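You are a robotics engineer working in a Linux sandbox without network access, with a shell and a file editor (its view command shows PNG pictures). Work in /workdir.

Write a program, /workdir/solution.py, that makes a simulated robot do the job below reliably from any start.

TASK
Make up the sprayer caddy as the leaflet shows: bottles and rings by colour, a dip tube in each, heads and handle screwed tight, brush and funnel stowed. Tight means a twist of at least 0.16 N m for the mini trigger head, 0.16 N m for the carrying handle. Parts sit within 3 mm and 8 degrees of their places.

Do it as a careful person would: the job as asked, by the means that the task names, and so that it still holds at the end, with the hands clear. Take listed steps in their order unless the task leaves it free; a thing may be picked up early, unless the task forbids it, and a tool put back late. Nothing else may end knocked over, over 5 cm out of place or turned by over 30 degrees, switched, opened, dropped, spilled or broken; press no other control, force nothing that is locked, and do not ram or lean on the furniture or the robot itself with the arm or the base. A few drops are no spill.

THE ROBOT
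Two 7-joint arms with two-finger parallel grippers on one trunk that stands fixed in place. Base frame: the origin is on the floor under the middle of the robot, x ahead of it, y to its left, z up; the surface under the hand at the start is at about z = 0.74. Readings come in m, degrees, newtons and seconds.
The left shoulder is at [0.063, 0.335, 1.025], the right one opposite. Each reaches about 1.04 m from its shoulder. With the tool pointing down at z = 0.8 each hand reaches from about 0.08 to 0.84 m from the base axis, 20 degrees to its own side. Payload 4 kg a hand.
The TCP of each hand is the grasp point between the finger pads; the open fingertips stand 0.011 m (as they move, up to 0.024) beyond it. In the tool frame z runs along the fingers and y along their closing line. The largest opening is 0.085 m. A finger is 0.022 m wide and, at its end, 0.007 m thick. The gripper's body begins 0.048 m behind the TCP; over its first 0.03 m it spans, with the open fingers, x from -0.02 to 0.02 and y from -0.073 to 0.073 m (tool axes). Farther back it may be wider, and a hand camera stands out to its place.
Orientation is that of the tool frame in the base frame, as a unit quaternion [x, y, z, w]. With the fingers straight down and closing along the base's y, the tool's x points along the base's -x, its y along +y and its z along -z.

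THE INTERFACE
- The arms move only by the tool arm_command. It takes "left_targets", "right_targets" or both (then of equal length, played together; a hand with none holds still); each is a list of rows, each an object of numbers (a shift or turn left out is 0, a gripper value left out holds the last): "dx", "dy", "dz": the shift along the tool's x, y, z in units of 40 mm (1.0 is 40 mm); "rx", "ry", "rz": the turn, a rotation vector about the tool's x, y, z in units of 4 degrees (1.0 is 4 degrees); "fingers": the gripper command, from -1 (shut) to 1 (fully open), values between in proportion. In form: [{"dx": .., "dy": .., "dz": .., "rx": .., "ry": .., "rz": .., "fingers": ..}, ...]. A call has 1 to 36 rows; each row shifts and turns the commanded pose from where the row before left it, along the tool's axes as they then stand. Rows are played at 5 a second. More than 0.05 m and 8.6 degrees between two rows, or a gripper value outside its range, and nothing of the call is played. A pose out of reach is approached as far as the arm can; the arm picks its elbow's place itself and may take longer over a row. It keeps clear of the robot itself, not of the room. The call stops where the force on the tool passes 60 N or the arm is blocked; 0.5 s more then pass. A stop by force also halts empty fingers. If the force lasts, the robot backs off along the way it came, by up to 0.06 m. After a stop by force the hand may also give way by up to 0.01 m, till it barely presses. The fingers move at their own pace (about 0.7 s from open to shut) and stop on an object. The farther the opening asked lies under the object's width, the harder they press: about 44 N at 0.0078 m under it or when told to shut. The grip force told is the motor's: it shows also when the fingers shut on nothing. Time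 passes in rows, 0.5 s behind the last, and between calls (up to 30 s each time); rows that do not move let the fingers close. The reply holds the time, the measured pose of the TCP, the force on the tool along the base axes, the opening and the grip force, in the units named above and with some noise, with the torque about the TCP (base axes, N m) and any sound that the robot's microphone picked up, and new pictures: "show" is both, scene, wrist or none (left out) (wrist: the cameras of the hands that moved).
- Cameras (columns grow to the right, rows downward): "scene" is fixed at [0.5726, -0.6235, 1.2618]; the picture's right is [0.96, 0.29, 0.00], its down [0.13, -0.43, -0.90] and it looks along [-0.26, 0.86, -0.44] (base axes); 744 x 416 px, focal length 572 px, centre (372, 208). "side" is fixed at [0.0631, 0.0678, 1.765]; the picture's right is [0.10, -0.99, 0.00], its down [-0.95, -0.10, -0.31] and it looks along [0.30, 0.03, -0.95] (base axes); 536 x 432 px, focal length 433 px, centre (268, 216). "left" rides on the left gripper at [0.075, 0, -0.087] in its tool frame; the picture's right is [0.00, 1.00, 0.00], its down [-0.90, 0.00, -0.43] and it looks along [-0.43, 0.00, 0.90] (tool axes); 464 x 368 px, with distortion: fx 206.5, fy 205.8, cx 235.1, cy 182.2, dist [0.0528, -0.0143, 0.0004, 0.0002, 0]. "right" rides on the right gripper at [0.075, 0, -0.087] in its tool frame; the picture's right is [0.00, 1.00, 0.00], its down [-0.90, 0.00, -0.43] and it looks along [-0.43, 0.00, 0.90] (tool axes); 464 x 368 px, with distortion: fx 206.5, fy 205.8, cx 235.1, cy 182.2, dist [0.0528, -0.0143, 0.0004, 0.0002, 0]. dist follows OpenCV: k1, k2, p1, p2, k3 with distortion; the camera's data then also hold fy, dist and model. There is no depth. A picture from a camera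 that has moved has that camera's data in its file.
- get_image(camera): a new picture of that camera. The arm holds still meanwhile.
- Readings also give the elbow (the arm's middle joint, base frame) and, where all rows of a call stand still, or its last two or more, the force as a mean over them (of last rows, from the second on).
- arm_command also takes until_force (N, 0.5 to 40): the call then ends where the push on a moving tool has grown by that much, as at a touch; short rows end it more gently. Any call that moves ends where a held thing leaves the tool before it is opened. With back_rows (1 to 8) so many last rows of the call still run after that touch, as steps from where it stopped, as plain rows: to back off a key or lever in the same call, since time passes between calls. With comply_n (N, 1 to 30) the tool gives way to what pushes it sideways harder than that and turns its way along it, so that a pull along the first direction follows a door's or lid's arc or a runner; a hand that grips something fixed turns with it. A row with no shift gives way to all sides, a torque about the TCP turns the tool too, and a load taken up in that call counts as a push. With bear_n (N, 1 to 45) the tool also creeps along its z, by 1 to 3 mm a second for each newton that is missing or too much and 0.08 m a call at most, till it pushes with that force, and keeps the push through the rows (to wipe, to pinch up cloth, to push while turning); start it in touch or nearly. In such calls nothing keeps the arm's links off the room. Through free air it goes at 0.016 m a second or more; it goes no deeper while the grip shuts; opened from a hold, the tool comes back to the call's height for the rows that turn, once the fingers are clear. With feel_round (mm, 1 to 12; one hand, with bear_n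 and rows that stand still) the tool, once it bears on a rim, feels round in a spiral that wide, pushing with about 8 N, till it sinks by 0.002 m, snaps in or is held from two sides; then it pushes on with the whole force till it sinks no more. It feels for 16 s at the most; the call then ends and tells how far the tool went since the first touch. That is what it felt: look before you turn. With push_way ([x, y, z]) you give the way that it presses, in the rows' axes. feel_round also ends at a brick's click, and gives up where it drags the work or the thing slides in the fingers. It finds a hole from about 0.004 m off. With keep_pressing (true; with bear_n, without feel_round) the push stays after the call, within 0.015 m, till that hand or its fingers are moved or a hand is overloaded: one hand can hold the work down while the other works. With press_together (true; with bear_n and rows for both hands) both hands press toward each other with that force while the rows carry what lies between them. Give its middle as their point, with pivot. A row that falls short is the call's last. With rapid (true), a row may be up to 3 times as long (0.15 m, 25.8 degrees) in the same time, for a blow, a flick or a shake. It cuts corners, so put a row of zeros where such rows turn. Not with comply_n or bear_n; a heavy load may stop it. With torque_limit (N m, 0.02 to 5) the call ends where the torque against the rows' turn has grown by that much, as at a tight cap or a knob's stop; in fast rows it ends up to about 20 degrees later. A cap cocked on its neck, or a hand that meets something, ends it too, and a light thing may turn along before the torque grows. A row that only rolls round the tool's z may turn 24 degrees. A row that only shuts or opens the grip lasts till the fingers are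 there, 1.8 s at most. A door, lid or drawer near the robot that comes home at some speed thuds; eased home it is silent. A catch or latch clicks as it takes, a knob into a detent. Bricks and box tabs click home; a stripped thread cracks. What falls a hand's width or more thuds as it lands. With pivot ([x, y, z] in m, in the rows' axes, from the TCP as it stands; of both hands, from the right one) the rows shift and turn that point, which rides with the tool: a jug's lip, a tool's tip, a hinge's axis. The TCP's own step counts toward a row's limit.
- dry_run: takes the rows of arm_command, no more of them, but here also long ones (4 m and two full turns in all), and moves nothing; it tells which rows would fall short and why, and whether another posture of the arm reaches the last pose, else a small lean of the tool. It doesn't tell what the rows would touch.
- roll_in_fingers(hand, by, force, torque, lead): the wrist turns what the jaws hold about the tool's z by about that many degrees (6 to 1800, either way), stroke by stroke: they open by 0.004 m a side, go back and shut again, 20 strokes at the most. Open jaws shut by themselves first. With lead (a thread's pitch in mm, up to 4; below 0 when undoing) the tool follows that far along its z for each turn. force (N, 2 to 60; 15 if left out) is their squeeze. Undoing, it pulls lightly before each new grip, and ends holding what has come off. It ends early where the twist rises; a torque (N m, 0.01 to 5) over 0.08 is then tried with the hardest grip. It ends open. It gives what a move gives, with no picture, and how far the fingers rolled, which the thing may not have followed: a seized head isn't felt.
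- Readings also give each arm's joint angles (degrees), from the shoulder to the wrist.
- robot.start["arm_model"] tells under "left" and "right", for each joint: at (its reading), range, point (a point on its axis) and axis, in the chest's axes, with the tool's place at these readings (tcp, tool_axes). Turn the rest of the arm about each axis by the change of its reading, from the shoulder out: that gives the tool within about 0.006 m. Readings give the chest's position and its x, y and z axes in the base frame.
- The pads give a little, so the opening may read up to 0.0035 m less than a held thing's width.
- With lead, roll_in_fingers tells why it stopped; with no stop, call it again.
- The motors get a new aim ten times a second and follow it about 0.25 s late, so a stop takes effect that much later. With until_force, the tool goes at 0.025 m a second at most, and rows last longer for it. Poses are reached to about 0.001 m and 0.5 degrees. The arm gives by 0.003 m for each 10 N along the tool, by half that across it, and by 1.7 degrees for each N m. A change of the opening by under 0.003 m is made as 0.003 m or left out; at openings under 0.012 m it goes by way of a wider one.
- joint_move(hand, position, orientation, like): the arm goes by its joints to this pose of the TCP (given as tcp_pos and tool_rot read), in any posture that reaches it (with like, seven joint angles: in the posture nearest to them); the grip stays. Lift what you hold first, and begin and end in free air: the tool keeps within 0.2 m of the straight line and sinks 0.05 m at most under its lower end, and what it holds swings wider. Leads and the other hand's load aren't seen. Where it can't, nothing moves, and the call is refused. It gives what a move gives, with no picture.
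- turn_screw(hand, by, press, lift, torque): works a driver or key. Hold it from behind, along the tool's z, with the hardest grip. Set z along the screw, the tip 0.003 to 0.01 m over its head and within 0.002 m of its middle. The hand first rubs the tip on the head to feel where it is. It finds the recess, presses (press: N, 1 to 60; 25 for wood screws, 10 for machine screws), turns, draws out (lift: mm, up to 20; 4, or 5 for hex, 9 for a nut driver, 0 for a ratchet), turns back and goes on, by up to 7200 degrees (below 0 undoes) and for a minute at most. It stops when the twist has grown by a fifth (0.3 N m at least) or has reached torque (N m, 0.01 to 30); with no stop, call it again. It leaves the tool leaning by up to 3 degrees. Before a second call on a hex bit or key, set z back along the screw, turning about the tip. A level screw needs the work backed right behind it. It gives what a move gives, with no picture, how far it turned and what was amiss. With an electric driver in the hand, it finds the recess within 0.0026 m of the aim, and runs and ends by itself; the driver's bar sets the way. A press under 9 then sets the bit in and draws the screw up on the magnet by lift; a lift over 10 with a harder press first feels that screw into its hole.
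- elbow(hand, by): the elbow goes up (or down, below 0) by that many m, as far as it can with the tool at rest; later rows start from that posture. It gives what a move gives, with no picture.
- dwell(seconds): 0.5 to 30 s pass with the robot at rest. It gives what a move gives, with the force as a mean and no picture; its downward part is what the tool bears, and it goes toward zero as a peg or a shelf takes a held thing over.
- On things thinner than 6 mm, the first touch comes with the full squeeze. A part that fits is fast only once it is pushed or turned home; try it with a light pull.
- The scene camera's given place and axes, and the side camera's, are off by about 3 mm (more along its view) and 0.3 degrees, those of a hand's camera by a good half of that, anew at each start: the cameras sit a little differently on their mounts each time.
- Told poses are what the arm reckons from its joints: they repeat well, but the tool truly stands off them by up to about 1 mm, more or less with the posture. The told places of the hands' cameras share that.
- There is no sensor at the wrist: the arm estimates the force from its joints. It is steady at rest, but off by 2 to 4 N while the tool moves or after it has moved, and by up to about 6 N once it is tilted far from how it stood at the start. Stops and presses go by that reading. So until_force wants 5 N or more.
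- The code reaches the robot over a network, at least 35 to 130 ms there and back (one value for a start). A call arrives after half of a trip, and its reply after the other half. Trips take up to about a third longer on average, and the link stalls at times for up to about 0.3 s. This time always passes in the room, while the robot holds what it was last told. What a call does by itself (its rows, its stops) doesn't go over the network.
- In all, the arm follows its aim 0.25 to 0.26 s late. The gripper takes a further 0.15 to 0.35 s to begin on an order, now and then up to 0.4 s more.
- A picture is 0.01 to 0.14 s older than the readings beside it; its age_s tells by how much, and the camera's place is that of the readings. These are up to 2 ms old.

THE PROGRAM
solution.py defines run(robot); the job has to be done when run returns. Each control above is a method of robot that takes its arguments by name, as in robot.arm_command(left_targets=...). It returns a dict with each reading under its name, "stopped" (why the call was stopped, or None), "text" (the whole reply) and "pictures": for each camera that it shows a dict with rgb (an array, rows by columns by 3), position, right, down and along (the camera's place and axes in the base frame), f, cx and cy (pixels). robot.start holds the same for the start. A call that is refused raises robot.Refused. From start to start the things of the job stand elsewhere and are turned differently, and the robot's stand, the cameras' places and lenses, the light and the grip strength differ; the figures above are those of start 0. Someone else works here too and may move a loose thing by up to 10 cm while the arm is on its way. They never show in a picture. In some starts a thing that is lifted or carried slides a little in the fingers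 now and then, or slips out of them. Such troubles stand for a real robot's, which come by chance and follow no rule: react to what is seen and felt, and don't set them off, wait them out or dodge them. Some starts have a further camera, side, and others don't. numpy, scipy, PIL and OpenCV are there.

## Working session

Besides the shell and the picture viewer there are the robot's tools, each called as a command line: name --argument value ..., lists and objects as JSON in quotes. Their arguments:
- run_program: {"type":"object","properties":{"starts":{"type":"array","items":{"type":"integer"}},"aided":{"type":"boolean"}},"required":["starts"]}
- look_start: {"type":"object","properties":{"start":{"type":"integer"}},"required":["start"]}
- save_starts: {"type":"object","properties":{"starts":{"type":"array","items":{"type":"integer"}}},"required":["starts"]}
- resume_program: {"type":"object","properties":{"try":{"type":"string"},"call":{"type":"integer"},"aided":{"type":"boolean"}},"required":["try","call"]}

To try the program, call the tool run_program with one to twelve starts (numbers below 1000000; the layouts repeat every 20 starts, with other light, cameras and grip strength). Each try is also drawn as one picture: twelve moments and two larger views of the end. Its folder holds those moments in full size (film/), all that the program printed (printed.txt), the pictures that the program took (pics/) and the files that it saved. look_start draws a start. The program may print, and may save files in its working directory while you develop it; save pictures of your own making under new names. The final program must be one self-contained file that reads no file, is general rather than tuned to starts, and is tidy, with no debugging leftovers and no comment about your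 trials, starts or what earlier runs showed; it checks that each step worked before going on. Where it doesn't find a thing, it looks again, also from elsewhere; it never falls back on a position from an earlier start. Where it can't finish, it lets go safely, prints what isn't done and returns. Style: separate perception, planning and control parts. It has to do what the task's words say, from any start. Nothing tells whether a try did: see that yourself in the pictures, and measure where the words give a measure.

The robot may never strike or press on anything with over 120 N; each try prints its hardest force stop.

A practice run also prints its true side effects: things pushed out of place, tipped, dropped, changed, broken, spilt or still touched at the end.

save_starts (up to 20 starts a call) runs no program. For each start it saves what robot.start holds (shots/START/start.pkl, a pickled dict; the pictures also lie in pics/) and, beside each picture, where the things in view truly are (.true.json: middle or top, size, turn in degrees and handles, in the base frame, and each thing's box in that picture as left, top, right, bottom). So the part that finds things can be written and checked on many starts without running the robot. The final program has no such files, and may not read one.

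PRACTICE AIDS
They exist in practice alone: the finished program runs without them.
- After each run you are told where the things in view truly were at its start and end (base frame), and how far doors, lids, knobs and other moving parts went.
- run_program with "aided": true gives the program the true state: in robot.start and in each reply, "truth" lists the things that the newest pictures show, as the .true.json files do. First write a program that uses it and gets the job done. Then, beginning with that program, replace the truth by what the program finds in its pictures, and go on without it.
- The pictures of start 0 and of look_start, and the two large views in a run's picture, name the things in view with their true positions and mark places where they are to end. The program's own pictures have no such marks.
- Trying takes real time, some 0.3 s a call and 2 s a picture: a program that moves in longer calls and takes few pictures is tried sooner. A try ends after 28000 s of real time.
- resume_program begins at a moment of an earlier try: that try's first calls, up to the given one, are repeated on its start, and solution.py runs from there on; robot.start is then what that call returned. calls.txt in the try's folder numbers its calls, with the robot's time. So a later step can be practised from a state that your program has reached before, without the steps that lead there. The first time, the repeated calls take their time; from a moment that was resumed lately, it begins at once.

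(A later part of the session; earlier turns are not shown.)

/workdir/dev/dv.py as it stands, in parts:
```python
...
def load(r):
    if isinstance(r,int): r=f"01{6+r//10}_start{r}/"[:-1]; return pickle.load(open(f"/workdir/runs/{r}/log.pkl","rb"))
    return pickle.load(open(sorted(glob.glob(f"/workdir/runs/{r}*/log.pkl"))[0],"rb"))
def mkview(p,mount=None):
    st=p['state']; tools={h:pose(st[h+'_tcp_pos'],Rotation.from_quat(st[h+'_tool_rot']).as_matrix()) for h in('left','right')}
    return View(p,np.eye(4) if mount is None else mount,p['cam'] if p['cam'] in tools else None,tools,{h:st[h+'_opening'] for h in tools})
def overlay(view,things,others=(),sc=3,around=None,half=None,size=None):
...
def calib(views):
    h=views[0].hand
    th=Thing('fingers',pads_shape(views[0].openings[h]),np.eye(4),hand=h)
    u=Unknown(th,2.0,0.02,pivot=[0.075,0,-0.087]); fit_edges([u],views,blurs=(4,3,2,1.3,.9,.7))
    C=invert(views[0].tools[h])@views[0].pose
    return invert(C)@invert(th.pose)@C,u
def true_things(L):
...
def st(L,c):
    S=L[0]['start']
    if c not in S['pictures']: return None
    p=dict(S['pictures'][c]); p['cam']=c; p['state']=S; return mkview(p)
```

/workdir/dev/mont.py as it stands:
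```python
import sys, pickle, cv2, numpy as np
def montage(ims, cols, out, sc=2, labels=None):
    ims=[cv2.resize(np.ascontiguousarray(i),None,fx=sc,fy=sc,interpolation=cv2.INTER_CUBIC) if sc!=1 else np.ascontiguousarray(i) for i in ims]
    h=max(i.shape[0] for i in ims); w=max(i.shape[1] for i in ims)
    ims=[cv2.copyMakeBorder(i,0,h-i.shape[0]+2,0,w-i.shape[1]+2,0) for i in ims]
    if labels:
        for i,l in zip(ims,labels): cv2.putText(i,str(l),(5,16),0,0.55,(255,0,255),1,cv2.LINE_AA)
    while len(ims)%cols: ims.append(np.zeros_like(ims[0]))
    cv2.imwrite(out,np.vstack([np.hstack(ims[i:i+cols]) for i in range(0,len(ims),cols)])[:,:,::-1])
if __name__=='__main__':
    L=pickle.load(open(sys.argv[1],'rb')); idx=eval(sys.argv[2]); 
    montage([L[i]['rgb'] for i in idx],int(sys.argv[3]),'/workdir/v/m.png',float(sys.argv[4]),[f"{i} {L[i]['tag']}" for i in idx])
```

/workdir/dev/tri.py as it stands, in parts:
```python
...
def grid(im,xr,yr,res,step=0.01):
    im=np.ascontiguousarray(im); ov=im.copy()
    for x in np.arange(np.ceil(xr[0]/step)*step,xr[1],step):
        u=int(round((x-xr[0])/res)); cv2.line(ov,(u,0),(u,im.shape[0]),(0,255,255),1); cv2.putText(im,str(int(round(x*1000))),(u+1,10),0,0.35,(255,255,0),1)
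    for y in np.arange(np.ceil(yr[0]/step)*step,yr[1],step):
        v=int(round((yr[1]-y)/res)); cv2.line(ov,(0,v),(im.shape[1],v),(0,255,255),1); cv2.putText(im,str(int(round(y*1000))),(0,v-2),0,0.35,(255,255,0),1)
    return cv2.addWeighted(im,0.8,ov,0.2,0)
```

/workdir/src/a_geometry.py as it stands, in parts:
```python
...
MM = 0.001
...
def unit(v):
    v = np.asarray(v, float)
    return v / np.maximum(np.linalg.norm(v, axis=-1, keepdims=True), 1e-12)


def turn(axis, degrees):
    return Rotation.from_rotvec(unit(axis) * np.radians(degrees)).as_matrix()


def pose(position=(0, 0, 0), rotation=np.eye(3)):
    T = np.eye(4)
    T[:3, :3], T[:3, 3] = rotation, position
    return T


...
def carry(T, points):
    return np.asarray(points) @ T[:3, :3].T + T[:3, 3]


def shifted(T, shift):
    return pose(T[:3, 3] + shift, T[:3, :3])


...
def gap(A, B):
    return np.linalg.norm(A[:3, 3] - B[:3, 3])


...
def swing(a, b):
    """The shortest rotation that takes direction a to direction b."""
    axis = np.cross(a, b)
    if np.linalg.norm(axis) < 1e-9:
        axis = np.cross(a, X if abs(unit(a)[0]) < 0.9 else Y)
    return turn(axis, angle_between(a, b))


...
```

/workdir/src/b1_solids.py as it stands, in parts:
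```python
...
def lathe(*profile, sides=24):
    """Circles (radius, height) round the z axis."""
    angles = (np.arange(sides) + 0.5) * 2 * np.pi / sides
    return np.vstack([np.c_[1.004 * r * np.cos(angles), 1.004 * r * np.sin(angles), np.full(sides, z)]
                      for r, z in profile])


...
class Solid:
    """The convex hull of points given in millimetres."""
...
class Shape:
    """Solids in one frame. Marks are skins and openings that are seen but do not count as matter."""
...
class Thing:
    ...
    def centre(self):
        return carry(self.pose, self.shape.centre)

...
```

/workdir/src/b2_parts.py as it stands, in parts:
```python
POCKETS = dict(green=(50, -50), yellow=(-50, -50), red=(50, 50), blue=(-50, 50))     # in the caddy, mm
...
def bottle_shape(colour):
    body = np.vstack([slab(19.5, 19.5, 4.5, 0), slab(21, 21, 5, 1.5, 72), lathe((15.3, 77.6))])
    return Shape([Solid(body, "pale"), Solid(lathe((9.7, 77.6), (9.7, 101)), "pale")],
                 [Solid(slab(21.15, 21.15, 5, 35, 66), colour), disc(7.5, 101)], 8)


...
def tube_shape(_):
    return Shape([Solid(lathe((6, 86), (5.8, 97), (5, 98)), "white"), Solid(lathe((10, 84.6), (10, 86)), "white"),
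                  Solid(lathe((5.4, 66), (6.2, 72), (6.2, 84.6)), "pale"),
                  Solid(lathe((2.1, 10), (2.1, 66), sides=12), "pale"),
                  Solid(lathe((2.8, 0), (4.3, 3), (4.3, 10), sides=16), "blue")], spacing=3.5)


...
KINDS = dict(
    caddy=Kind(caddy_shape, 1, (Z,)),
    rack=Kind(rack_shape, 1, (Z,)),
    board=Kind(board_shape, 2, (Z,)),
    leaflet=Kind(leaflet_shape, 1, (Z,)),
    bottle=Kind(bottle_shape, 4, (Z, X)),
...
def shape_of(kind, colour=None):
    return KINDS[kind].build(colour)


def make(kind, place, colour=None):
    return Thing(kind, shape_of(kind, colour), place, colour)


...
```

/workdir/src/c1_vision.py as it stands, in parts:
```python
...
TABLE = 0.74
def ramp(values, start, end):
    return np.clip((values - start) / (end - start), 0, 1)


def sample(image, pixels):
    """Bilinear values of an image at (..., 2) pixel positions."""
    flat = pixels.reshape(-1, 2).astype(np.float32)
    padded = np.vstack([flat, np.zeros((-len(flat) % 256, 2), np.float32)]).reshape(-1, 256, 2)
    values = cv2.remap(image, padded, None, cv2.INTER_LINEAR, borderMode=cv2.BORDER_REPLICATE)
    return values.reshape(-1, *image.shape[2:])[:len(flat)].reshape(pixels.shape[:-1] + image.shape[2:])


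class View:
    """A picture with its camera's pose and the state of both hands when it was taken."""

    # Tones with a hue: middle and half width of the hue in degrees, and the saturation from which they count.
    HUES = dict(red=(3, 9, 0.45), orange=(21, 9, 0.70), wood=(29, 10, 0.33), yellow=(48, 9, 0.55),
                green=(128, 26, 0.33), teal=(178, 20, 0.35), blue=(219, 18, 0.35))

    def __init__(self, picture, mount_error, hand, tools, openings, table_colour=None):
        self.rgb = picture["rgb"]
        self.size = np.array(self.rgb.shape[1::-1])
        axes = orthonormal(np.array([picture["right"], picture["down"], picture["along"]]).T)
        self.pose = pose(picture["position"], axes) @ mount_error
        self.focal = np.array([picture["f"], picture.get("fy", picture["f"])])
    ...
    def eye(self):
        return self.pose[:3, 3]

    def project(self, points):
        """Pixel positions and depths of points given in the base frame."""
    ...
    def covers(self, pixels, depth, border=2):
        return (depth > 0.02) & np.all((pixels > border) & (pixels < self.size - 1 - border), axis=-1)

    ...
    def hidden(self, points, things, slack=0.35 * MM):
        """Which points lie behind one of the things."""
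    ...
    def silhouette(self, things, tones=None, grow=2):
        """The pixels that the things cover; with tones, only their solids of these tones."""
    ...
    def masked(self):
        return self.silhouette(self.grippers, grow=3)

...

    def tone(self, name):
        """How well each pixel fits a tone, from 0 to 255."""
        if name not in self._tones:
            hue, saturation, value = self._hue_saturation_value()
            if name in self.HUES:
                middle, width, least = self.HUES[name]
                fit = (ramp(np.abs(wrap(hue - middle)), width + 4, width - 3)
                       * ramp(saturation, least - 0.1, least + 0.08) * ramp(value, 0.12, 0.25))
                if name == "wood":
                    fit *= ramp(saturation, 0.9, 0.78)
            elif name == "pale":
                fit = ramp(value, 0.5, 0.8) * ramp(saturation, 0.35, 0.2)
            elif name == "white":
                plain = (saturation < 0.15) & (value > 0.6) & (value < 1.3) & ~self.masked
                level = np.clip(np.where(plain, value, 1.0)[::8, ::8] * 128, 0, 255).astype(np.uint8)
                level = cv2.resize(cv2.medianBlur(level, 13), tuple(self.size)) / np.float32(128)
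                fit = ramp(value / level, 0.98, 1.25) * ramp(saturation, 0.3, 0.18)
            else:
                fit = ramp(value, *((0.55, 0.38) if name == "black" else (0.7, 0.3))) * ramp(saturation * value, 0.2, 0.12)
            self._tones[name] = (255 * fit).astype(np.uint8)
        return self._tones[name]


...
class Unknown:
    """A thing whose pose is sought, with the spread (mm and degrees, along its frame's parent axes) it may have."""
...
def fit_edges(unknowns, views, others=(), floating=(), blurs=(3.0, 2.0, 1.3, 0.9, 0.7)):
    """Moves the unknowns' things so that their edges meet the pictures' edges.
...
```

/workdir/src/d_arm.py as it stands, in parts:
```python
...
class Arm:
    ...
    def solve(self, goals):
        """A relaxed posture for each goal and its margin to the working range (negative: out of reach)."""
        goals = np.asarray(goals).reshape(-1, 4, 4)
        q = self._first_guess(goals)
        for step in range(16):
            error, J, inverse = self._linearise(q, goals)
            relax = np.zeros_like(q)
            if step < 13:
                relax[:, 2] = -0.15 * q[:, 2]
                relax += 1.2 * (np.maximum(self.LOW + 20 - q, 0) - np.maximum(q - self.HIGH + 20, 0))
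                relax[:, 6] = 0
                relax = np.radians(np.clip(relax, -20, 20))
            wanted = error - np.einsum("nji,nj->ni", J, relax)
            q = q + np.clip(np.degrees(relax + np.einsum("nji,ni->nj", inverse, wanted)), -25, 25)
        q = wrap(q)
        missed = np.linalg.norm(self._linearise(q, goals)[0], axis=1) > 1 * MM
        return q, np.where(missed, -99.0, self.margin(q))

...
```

View /workdir/v/m.png

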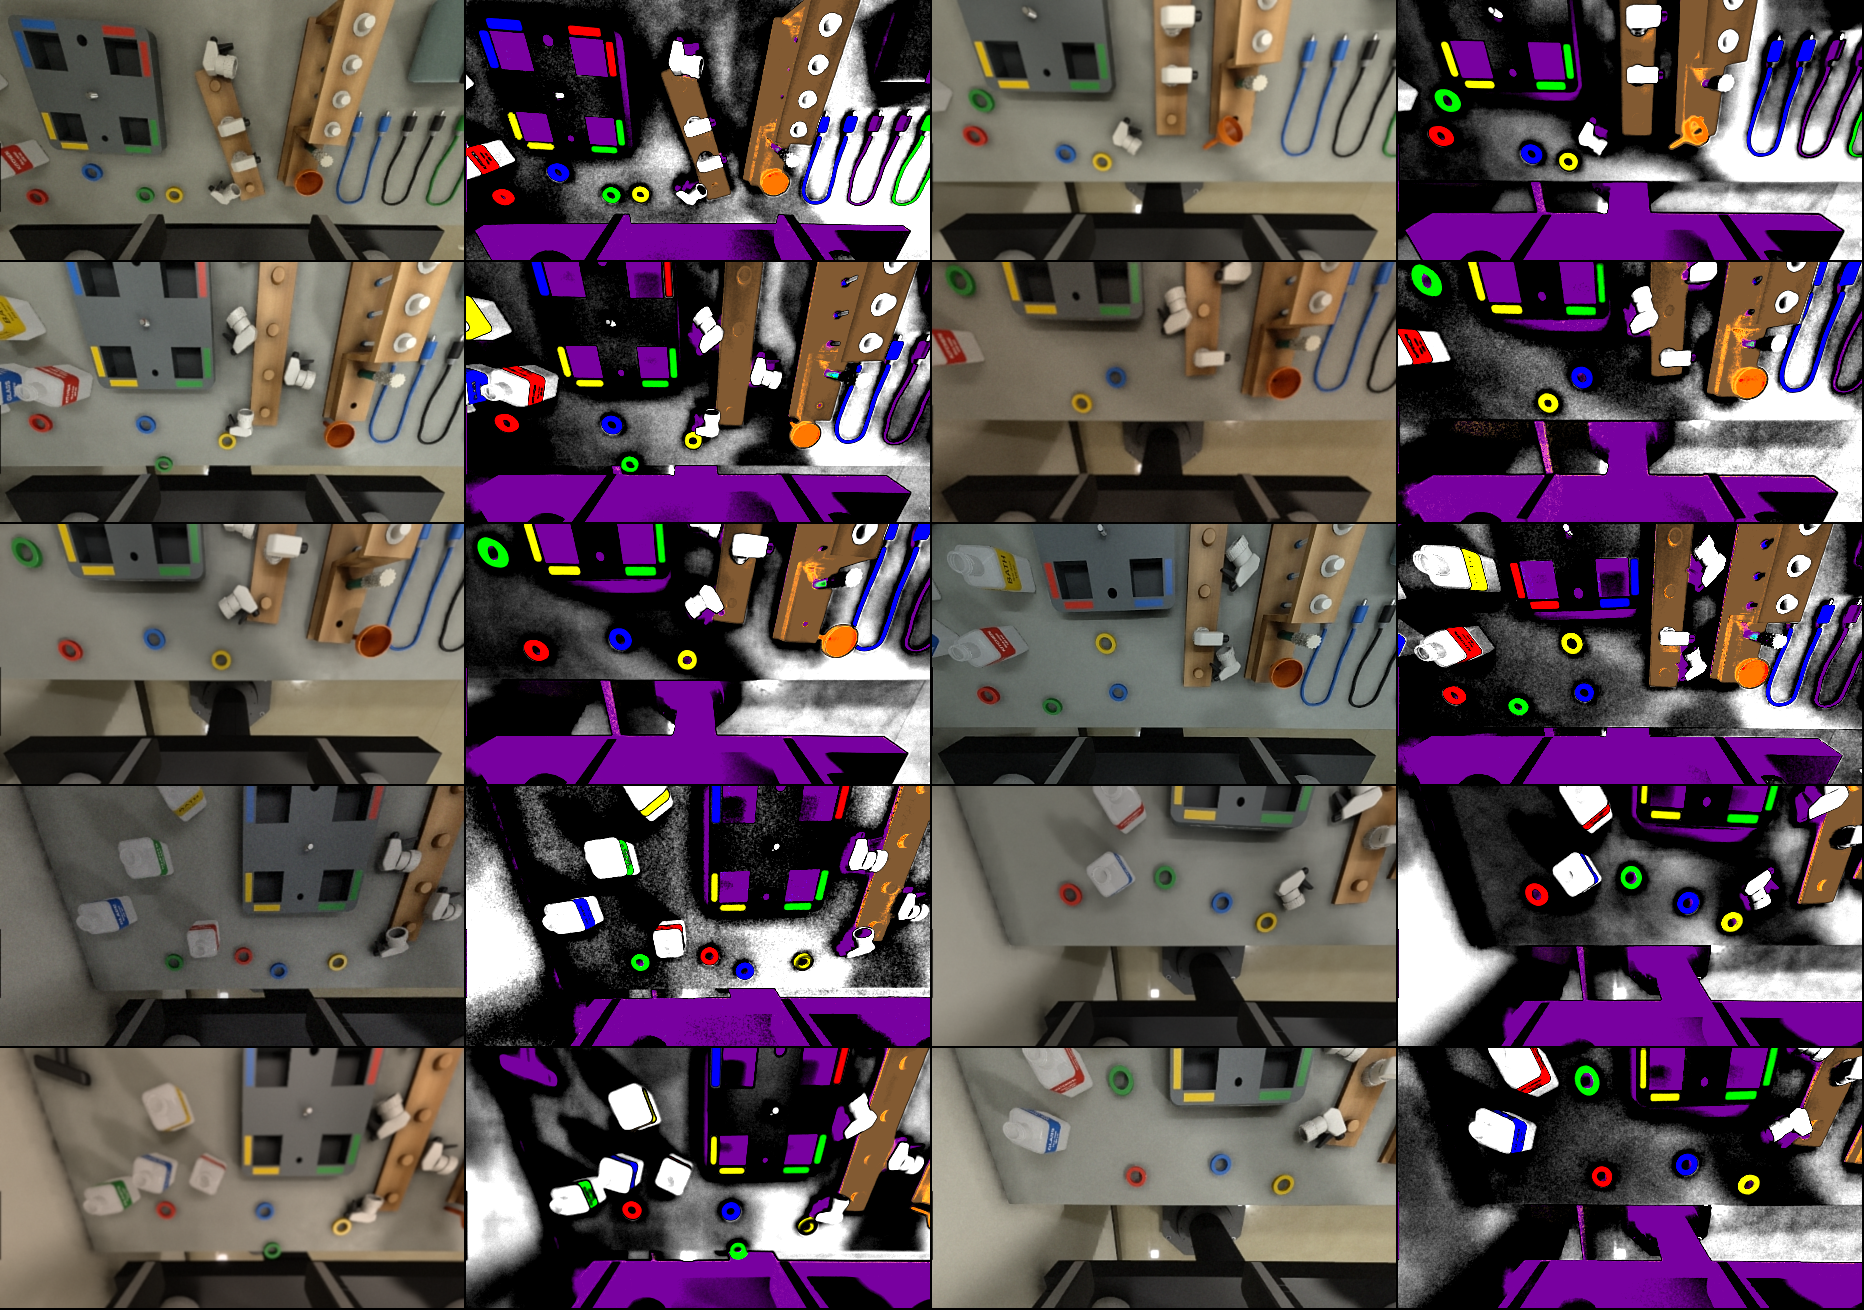

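```bash
cd /workdir; python - <<'E'
s=open('/workdir/src/c1_vision.py').read()
i=s.index('                plain = (saturation < 0.15)'); j=s.index('            else:\n                fit = ramp(value, *(')
s=s[:i]+'''                fit = ramp(value / self._table_level(saturation, value), 1.03, 1.25) * ramp(saturation, 0.3, 0.18)
'''+s[j:]
s=s.replace('''    def tone(self, name):''','''    def _table_level(self, saturation, value):
        """The brightness of the table round each pixel, shadows and all."""
        small = value[2::4, 2::4]
        plain = (saturation[2::4, 2::4] < 0.12) & (small > 0.7) & (small < 1.55) & ~self.masked[2::4, 2::4]
        level = np.full_like(small, 2.0)
        for _ in range(4):
            weight = (plain & (small < 1.18 * level)).astype(np.float32)
            total, count = (cv2.GaussianBlur(layer, (0, 0), 6) for layer in (small * weight, weight))
            level = (total + 0.02) / (count + 0.02)
        return cv2.resize(level, tuple(self.size))

    def tone(self, name):''')
s=s.replace("yellow=(48, 9, 0.55)","yellow=(49, 9, 0.45)")
open('/workdir/src/c1_vision.py','w').write(s)
s=open('/workdir/src/b2_parts.py').read()
s=s.replace('Solid(body, "pale"), Solid(lathe((9.7, 77.6), (9.7, 101)), "pale")','Solid(body, "white"), Solid(lathe((9.7, 77.6), (9.7, 101)), "white")').replace('(6.2, 84.6)), "pale")','(6.2, 84.6)), "white")').replace('sides=12), "pale")','sides=12), "white")')
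open('/workdir/src/b2_parts.py','w').write(s)
E
cat > src/c2_find.py <<'E'
# ======================================================================================
# Perception: finding things
# ======================================================================================

WORKTOP = np.array([[0.19, -0.34], [0.92, 0.62]])      # the corners of the area that is searched
TELLING = dict(white=1.0, pale=0.25, wood=1.0, dark=1.0, black=1.6)     # other tones are colours and tell more


class Evidence:
    """What some views say for or against each tone, leaving out what known things account for."""

    def __init__(self, views, known):
        self.views, self.known = list(views), list(known)
        self._maps = {}

    def map(self, view, tone):
        """From -1 (not that tone) to 1 for each pixel; 0 where the pixel tells nothing."""
        if (view, tone) not in self._maps:
            values = view.tone(tone).astype(np.float32) / 255
            values = values * 1.6 - 0.6 if tone == "white" else values * 2 - 1
            alike = {"black", "dark"} if tone in ("black", "dark") else {tone}
            backdrops = [thing for thing in self.known if thing.kind == "leaflet"]
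            explained = view.silhouette(self.known, alike) | view.silhouette(backdrops)
            if tone == "orange":
                values[view.silhouette(self.known, {"wood"}) & (values < 0.9)] = -0.5
            values[explained] = np.minimum(values[explained], 0)
            values[view.masked] = 0
            self._maps[view, tone] = values
        return self._maps[view, tone]

    def layer(self, tone, height, xs, ys):
        """The views' mean evidence for a tone on a level grid."""
        points = box(xs, ys, [height])
        total, count = np.zeros(len(points), np.float32), np.zeros(len(points), np.float32)
        for view in self.views:
            pixels, depth = view.project(points)
            values = sample(self.map(view, tone), pixels) * view.covers(pixels, depth)
            total += values
            count += values != 0
        return (total / (count + 0.7)).reshape(len(xs), len(ys))

    def match(self, thing, poses, most=150):
        """For each pose, how well the thing's tones meet the pictures (-1 to 1), and the area that was seen."""
        points, normals, areas, tones, in_sight = thing.shape.skin
        weights = areas * np.array([TELLING.get(tone, 2.5) for tone in tones])
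        chosen = np.unique(np.searchsorted(np.cumsum(weights), (np.arange(most) + 0.5) * weights.sum() / most))
        weights = np.maximum(weights[chosen], weights.sum() / most)
        points, normals, tones, in_sight = points[chosen], normals[chosen], tones[chosen], in_sight[:, chosen]
        total, seen = np.zeros(len(poses)), np.zeros(len(poses))
        for view in self.views:
            placed = view.tools[thing.hand] @ poses if thing.hand else poses
            R, t = placed[:, :3, :3], placed[:, :3, 3]
            world = points @ R.transpose(0, 2, 1) + t[:, None]
            pixels, depth = view.project(world)
            inside = view.covers(pixels, depth)
            if not inside.any():
                continue
            to_eye = unit(np.einsum("nji,nj->ni", R, view.eye - t) - thing.shape.centre)
            share = np.maximum(to_eye @ normals.T, 0) * in_sight[np.argmax(to_eye @ Shape.SIGHTS.T, axis=1)]
            share *= weights * inside
            if len(poses) == 1:
                share[0] *= ~view.hidden(world[0], self.known)
            for tone in set(tones):
                values = sample(self.map(view, tone), pixels[:, tones == tone])
                total += np.sum(share[:, tones == tone] * values, axis=1)
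                seen += np.sum(share[:, tones == tone] * np.where(values == 0, 0.3, 1), axis=1)
        return total / (seen + 0.03 * weights.sum()), seen / weights.sum()


def resting_poses(kind, shape, floor):
    """Poses in which the shape rests on a floor, with its centre over the origin."""
    poses = []
    for up in KINDS[kind].ups:
        turns = KINDS[kind].turns
        period = 360 if abs(up[2]) < 0.999 else 360 / turns if turns else 1
        step = np.clip(np.degrees(0.008 / shape.radius) * (1.7 if kind == "head" else 1), 3, 30)
        for yaw in np.arange(0, period, step):
            R = turn(Z, yaw) @ swing(up, Z)
            poses.append(pose([*-(R @ shape.centre)[:2], floor - (shape.corners @ R[2]).min()], R))
    return np.array(poses)


def propose(evidence, thing, poses, area, count, cell=4 * MM):
    """Slides each pose over the area and returns the placings that the evidence favours most."""
    points, normals, areas, tones, _ = thing.shape.skin
    weights = areas * np.array([TELLING.get(tone, 2.5) for tone in tones])
    rim = int(thing.shape.radius / cell) + 2
    xs, ys = (np.arange(low - rim * cell, high + rim * cell, cell) for low, high in area.T)
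    rows, columns = len(xs) - 2 * rim, len(ys) - 2 * rim
    layers, found = {}, []
    for T in poses:
        upward = weights * np.clip(normals @ T[2, :3] + 0.35, 0, 1)
        chosen = np.searchsorted(np.cumsum(upward), (np.arange(48) + 0.5) * upward.sum() / 48)
        votes = np.zeros((rows, columns), np.float32)
        for point, tone in zip(carry(T, points[chosen]), tones[chosen]):
            level = round(point[2] / (2 * cell))
            if (tone, level) not in layers:
                layers[tone, level] = evidence.layer(tone, level * 2 * cell, xs, ys)
            i, j = np.round(point[:2] / cell).astype(int) + rim
            votes += layers[tone, level][i:i + rows, j:j + columns]
        peaks = np.argwhere((votes == cv2.dilate(votes, np.ones((7, 7), np.uint8))) & (votes > 0))
        for i, j in peaks[np.argsort(-votes[tuple(peaks.T)])[:8]]:
            found.append((votes[i, j], shifted(T, [xs[i + rim], ys[j + rim], 0])))
    found.sort(key=lambda entry: -entry[0])
    return np.array([T for _, T in found[:count]]).reshape(-1, 4, 4)


def difference(thing, A, B):
    """How far the thing's surface moves, at most, between two poses; turns that cannot be seen do not count."""
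    turns, shape = KINDS[thing.kind].turns, thing.shape
    if not turns:
        ends = np.array([[0, 0, shape.low[2]], [0, 0, shape.high[2]]])
        return np.linalg.norm(carry(A, ends) - carry(B, ends), axis=1).max()
    corners = box(*np.c_[shape.low, shape.high])
    return min(np.linalg.norm(carry(A, corners) - carry(B @ pose(rotation=turn(Z, 360 * k / turns)), corners), axis=1).max()
               for k in range(turns))


def distinct(thing, poses, apart, count):
    """The first poses that differ from all those before them."""
    kept = []
    for T in poses:
        if all(difference(thing, T, other) > apart for other in kept):
            kept.append(T)
            if len(kept) == count:
                break
    return np.array(kept).reshape(-1, 4, 4)


def jitter(thing, poses, shift, tilt, random):
    """The poses, each moved at random and turned about the thing's centre."""
    spins = Rotation.from_rotvec(np.radians(tilt) * random.normal(size=(len(poses), 3))).as_matrix()
    centres = poses[:, :3, :3] @ thing.shape.centre + poses[:, :3, 3]
    moved = poses.copy()
    moved[:, :3, :3] = spins @ poses[:, :3, :3]
    moved[:, :3, 3] = centres - moved[:, :3, :3] @ thing.shape.centre + np.multiply(shift, MM) * random.normal(size=centres.shape)
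    return moved


def climb(evidence, thing, poses, shift, tilt, rounds=6, tries=14):
    """Improves each pose's match by ever smaller random steps; the best come first."""
    random = np.random.default_rng(1)
    for scale in np.geomspace(1, 0.25, rounds):
        trials = jitter(thing, np.repeat(poses, tries, axis=0), scale * np.array(shift), scale * np.array(tilt), random)
        trials[::tries] = poses
        scores = evidence.match(thing, trials)[0]
        if not thing.hand:
            lowest = (trials[:, 2, :3] @ thing.shape.corners.T).min(axis=1) + trials[:, 2, 3]
            scores -= 40 * np.maximum(TABLE - 1 * MM - lowest, 0)
        scores = scores.reshape(-1, tries)
        poses = trials.reshape(-1, tries, 4, 4)[np.arange(len(poses)), scores.argmax(axis=1)]
    return poses[np.argsort(-scores.max(axis=1))]


@dataclass
class Sighting:
    thing: Thing
    match: float        # of its tones
    support: float      # of its edges
    seen: float         # how much of it was in sight, summed over the views

    @property
    def quality(self):
        return 0.4 * self.match + 0.6 * self.support


def examine(evidence, thing, shift, tilt, blurs=(3.0, 2.0, 1.3, 0.9, 0.7)):
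    """Fits the thing's edges from where it is thought to be, and judges the result."""
    unknown = Unknown(thing, shift, tilt)
    fit_edges([unknown], evidence.views, evidence.known, blurs=blurs)
    match, seen = evidence.match(thing, thing.pose[None])
    return Sighting(thing, match[0], unknown.support * min(1, unknown.seen / 30), seen[0])


def freedom(kind, T):
    """How far (mm) and about which axes (degrees) a resting thing may differ from a rough pose."""
    if kind == "head":
        return (3, 3, 3), (12, 12, 12)
    turn_spread = min(12, np.degrees(0.005 / shape_of(kind, "red" if kind in ("bottle", "ring") else None).radius))
    if T[2, 2] > 0.99:
        return (3, 3, 0.01), (0.01, 0.01, turn_spread)
    return (3, 3, 0.5), (1, 1, turn_spread)


def search(views, known, kind, colour=None, area=WORKTOP, floors=(TABLE,), count=1):
    """The best sightings of a kind of thing resting in the area, best first."""
    thing = make(kind, np.eye(4), colour)
    evidence = Evidence(views, known)
    poses = np.vstack([resting_poses(kind, thing.shape, floor) for floor in floors])
    poses = propose(evidence, thing, poses, area, 600 * count)
    if not len(poses):
        return []
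    poses = poses[np.argsort(-evidence.match(thing, poses)[0])]
    many = 6 if kind == "head" else 1
    poses = distinct(thing, poses[:200 * count], 15 * MM, 5 * many * count)
    sightings = []
    for T in poses:
        nearby = [view for view in views if view.covers(*view.project(carry(T, thing.shape.centre)), border=-60)]
        local = evidence.only(nearby)
        T = climb(local, thing, T[None], *freedom(kind, T))[0]
        sightings.append((local.match(thing, np.array([T, T]))[0][0], T, local))
    sightings.sort(key=lambda entry: -entry[0])
    sightings = [examine(local, thing.at(T), *freedom(kind, T)) for _, T, local in sightings[:(2 + many) * count]]
    return sorted(sightings, key=lambda sighting: -sighting.quality)


E
python - <<'E'
s=open('/workdir/src/c2_find.py').read()
s=s.replace('''    def map(self, view, tone):''','''    def only(self, views):
        part = Evidence(views, self.known)
        part._maps = self._maps
        return part

    def map(self, view, tone):''')
open('/workdir/src/c2_find.py','w').write(s)
E
cd dev; cat >> dv.py <<'E'
def survey_views(s,idx=(1,2,3,4,5,6,12,13),fixed=True):
    L=load(s); M={'left':calib([mkview(L[i]) for i in (3,5)])[0],'right':calib([mkview(L[i]) for i in (4,12)])[0]}
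    V=[mkview(L[i],M[L[i]['cam']]) for i in idx]
    return L,V,[v for v in (st(L,'scene'),st(L,'side')) if v],M
E
cat > t6.py <<'E'
from dv import *
ims=[]
for s in eval(sys.argv[1]):
    L,V,F,M=survey_views(s); TT=true_things(L); known=[]; line=f'{s:2}'
    for kind,col in [('caddy',None),('leaflet',None),('rack',None),('board',None)]+[('bottle',c) for c in POCKETS]+[('ring',c) for c in POCKETS]+[('handle',None)]:
        t=time.time()
        r=search(V+(F if kind=='leaflet' else []),known,kind,col)
        if not r: line+=f' {kind}:NONE'; continue
        b=r[0]; known.append(b.thing); tr=[x for x in TT if x.kind==kind and x.colour==col]
        other=[x.quality for x in r if gap(x.thing.pose,b.thing.pose)>0.02]
        line+=f' {kind[:3]}:{b.match:.2f}/{b.support:.2f}'.replace('0.','.')+(f'({max(other):.1f})' if other else '')+(f'e{difference(b.thing,b.thing.pose,tr[0].pose)/MM:.0f}' if tr else '')+f't{time.time()-t:.1f}'
    print(line,flush=True)
    ims+=[overlay(V[4],known,sc=2)[:560],overlay(V[7],known,sc=2)[:560]]
montage(ims,4,'/workdir/v/m.png',.5)
E
time python t6.py "range(0,20,2)"
```

```text
 0 cad:.57/.71(0.1)e2t0.9 lea:.89/.07(0.4)t4.3 rac:.40/.71(0.5)t1.1 boa:.22/.62t0.6 bot:.51/.18e951t1.1 bot:.56/.55e2t1.2 bot:.47/.66e1t1.2 bot:.39/.67e3t1.2 rin:.21/.84e0t0.2 rin:.42/.86(0.0)e1t0.2 rin:.34/.79e0t0.2 rin:.77/.87e1t0.2 han:.85/.59(0.4)t1.3
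 2 cad:.55/.74e1t1.0 lea:.91/.18t4.2 rac:.46/.72(0.4)t1.1 boa:.31/.62t0.6 bot:.53/.21(0.3)e619t1.1 bot:.62/.65(0.5)e1t1.2 bot:.37/.57(0.2)e550t1.1 bot:.46/.66(0.2)e1t1.2 rin:.43/.82e2t0.2 rin:.68/.82e2t0.2 rin:.68/.86e2t0.2 rin:.34/.70(0.0)e1t0.2 han:.81/.28(0.5)t1.3
 4 cad:.57/.79(-0.1)e2t0.8 lea:.92/.09t4.3 rac:.41/.75(0.5)t1.0 boa:.45/.70t0.6 bot:.53/.27e588t1.1 bot:.57/.60(0.2)e1t1.1 bot:.26/.51(0.2)e615t1.1 bot:.48/.61(0.2)e1t1.1 rin:.62/.87e1t0.1 rin:.86/.83e0t0.2 rin:.64/.86(0.0)e1t0.2 rin:.77/.89e0t0.2 han:.83/.30(0.5)t1.3
 6 cad:.62/.57(0.2)e2t0.9 lea:.91/.04(0.4)t4.7 rac:.46/.79(0.5)t1.1 boa:.67/.64(0.5)t0.5 bot:.77/.27e472t1.1 bot:.62/.50(0.3)e1t1.2 bot:.56/.24(0.4)e660t1.1 bot:.29/.34(0.3)e603t1.1 rin:.56/.77e1t0.2 rin:.74/.69e1t0.2 rin:.64/.73e1t0.1 rin:.58/.70e0t0.2 han:.83/.29(0.5)t1.3
 8 cad:.56/.70(0.2)e2t0.7 lea:.86/.03(0.4)t4.3 rac:.35/.78(0.5)t1.0 boa:.60/.65t0.5 bot:.65/.18(0.3)e625t1.1 bot:.56/.26(0.3)e356t1.1 bot:.45/.52(0.4)e371t1.1 bot:.53/.64(0.4)e1t1.2 rin:.42/.79e1t0.2 rin:.67/.79e1t0.2 rin:.71/.84e0t0.2 rin:.74/.80e1t0.2 han:.89/.81(0.5)t1.2
10 cad:.66/.71e1t0.9 lea:.95/.05t4.2 rac:.45/.55t1.0 boa:.59/.64t0.5 bot:.52/.28(0.3)e674t1.1 bot:.63/.57(0.5)e1t1.1 bot:.34/.63(0.4)e515t1.1 bot:.60/.68(0.3)e1t1.1 rin:.70/.86e1t0.1 rin:.78/.82e0t0.2 rin:.87/.87e1t0.1 rin:.80/.87(0.1)e1t0.2 han:.92/.67(0.5)t1.2
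12 cad:.60/.71(-0.0)e1t0.8 lea:.94/.04(0.4)t4.2 rac:.31/.85(0.5)t1.0 boa:.59/.62t0.5 bot:.68/.33(0.4)e717t1.0 bot:.54/.59(0.4)e2t1.1 bot:.24/.54(0.4)e619t1.0 bot:.41/.63(0.4)e1t1.0 ring:NONE rin:.65/.76e1t0.2 rin:.55/.78e0t0.1 rin:.72/.76e1t0.2 han:.83/.43(0.6)t1.2
14 cad:.64/.63e1t0.9 lea:.93/.05(0.4)t4.3 rac:.48/.80(0.5)t1.0 boa:.65/.67t0.5 bot:.69/.35(0.3)e552t1.1 bot:.64/.13(0.3)e344t1.1 bot:.52/.27(0.4)e619t1.1 bot:.40/.33(0.3)e805t1.1 rin:.47/.70e0t0.2 rin:.54/.74e0t0.2 rin:.72/.80e1t0.2 rin:.72/.70e0t0.2 han:.93/.72(0.6)t1.2
16 cad:.59/.59(0.1)e2t0.8 lea:.89/.04(0.4)t4.3 rac:.50/.71(0.5)t1.1 boa:.67/.71t0.6 bot:.67/.16e849t1.0 bot:.53/.22e584t1.1 bot:.47/.62(0.3)e0t1.1 bot:.45/.28(0.3)e1018t1.1 rin:.51/.82e1t0.2 rin:.80/.84e2t0.2 rin:.76/.81e1t0.1 rin:.76/.86e1t0.2 han:.89/.71(0.5)t1.3
18 cad:.67/.73e2t0.9 lea:.89/.05(0.4)t4.2 rac:.41/.87(0.6)t1.0 boa:.76/.74t0.5 bot:.44/.37(0.3)e519t1.1 bot:.59/.55(0.2)e2t1.1 bot:.35/.13(0.2)e502t1.1 bot:.33/.59(0.2)e3t1.1 rin:.44/.78e3t0.2 rin:.59/.82e3t0.2 rin:.51/.80e3t0.2 rin:.75/.84e3t0.2 han:.82/.32(0.5)t1.3
real	2m13.537s
user	2m51.276s
sys	0m1.087s
```

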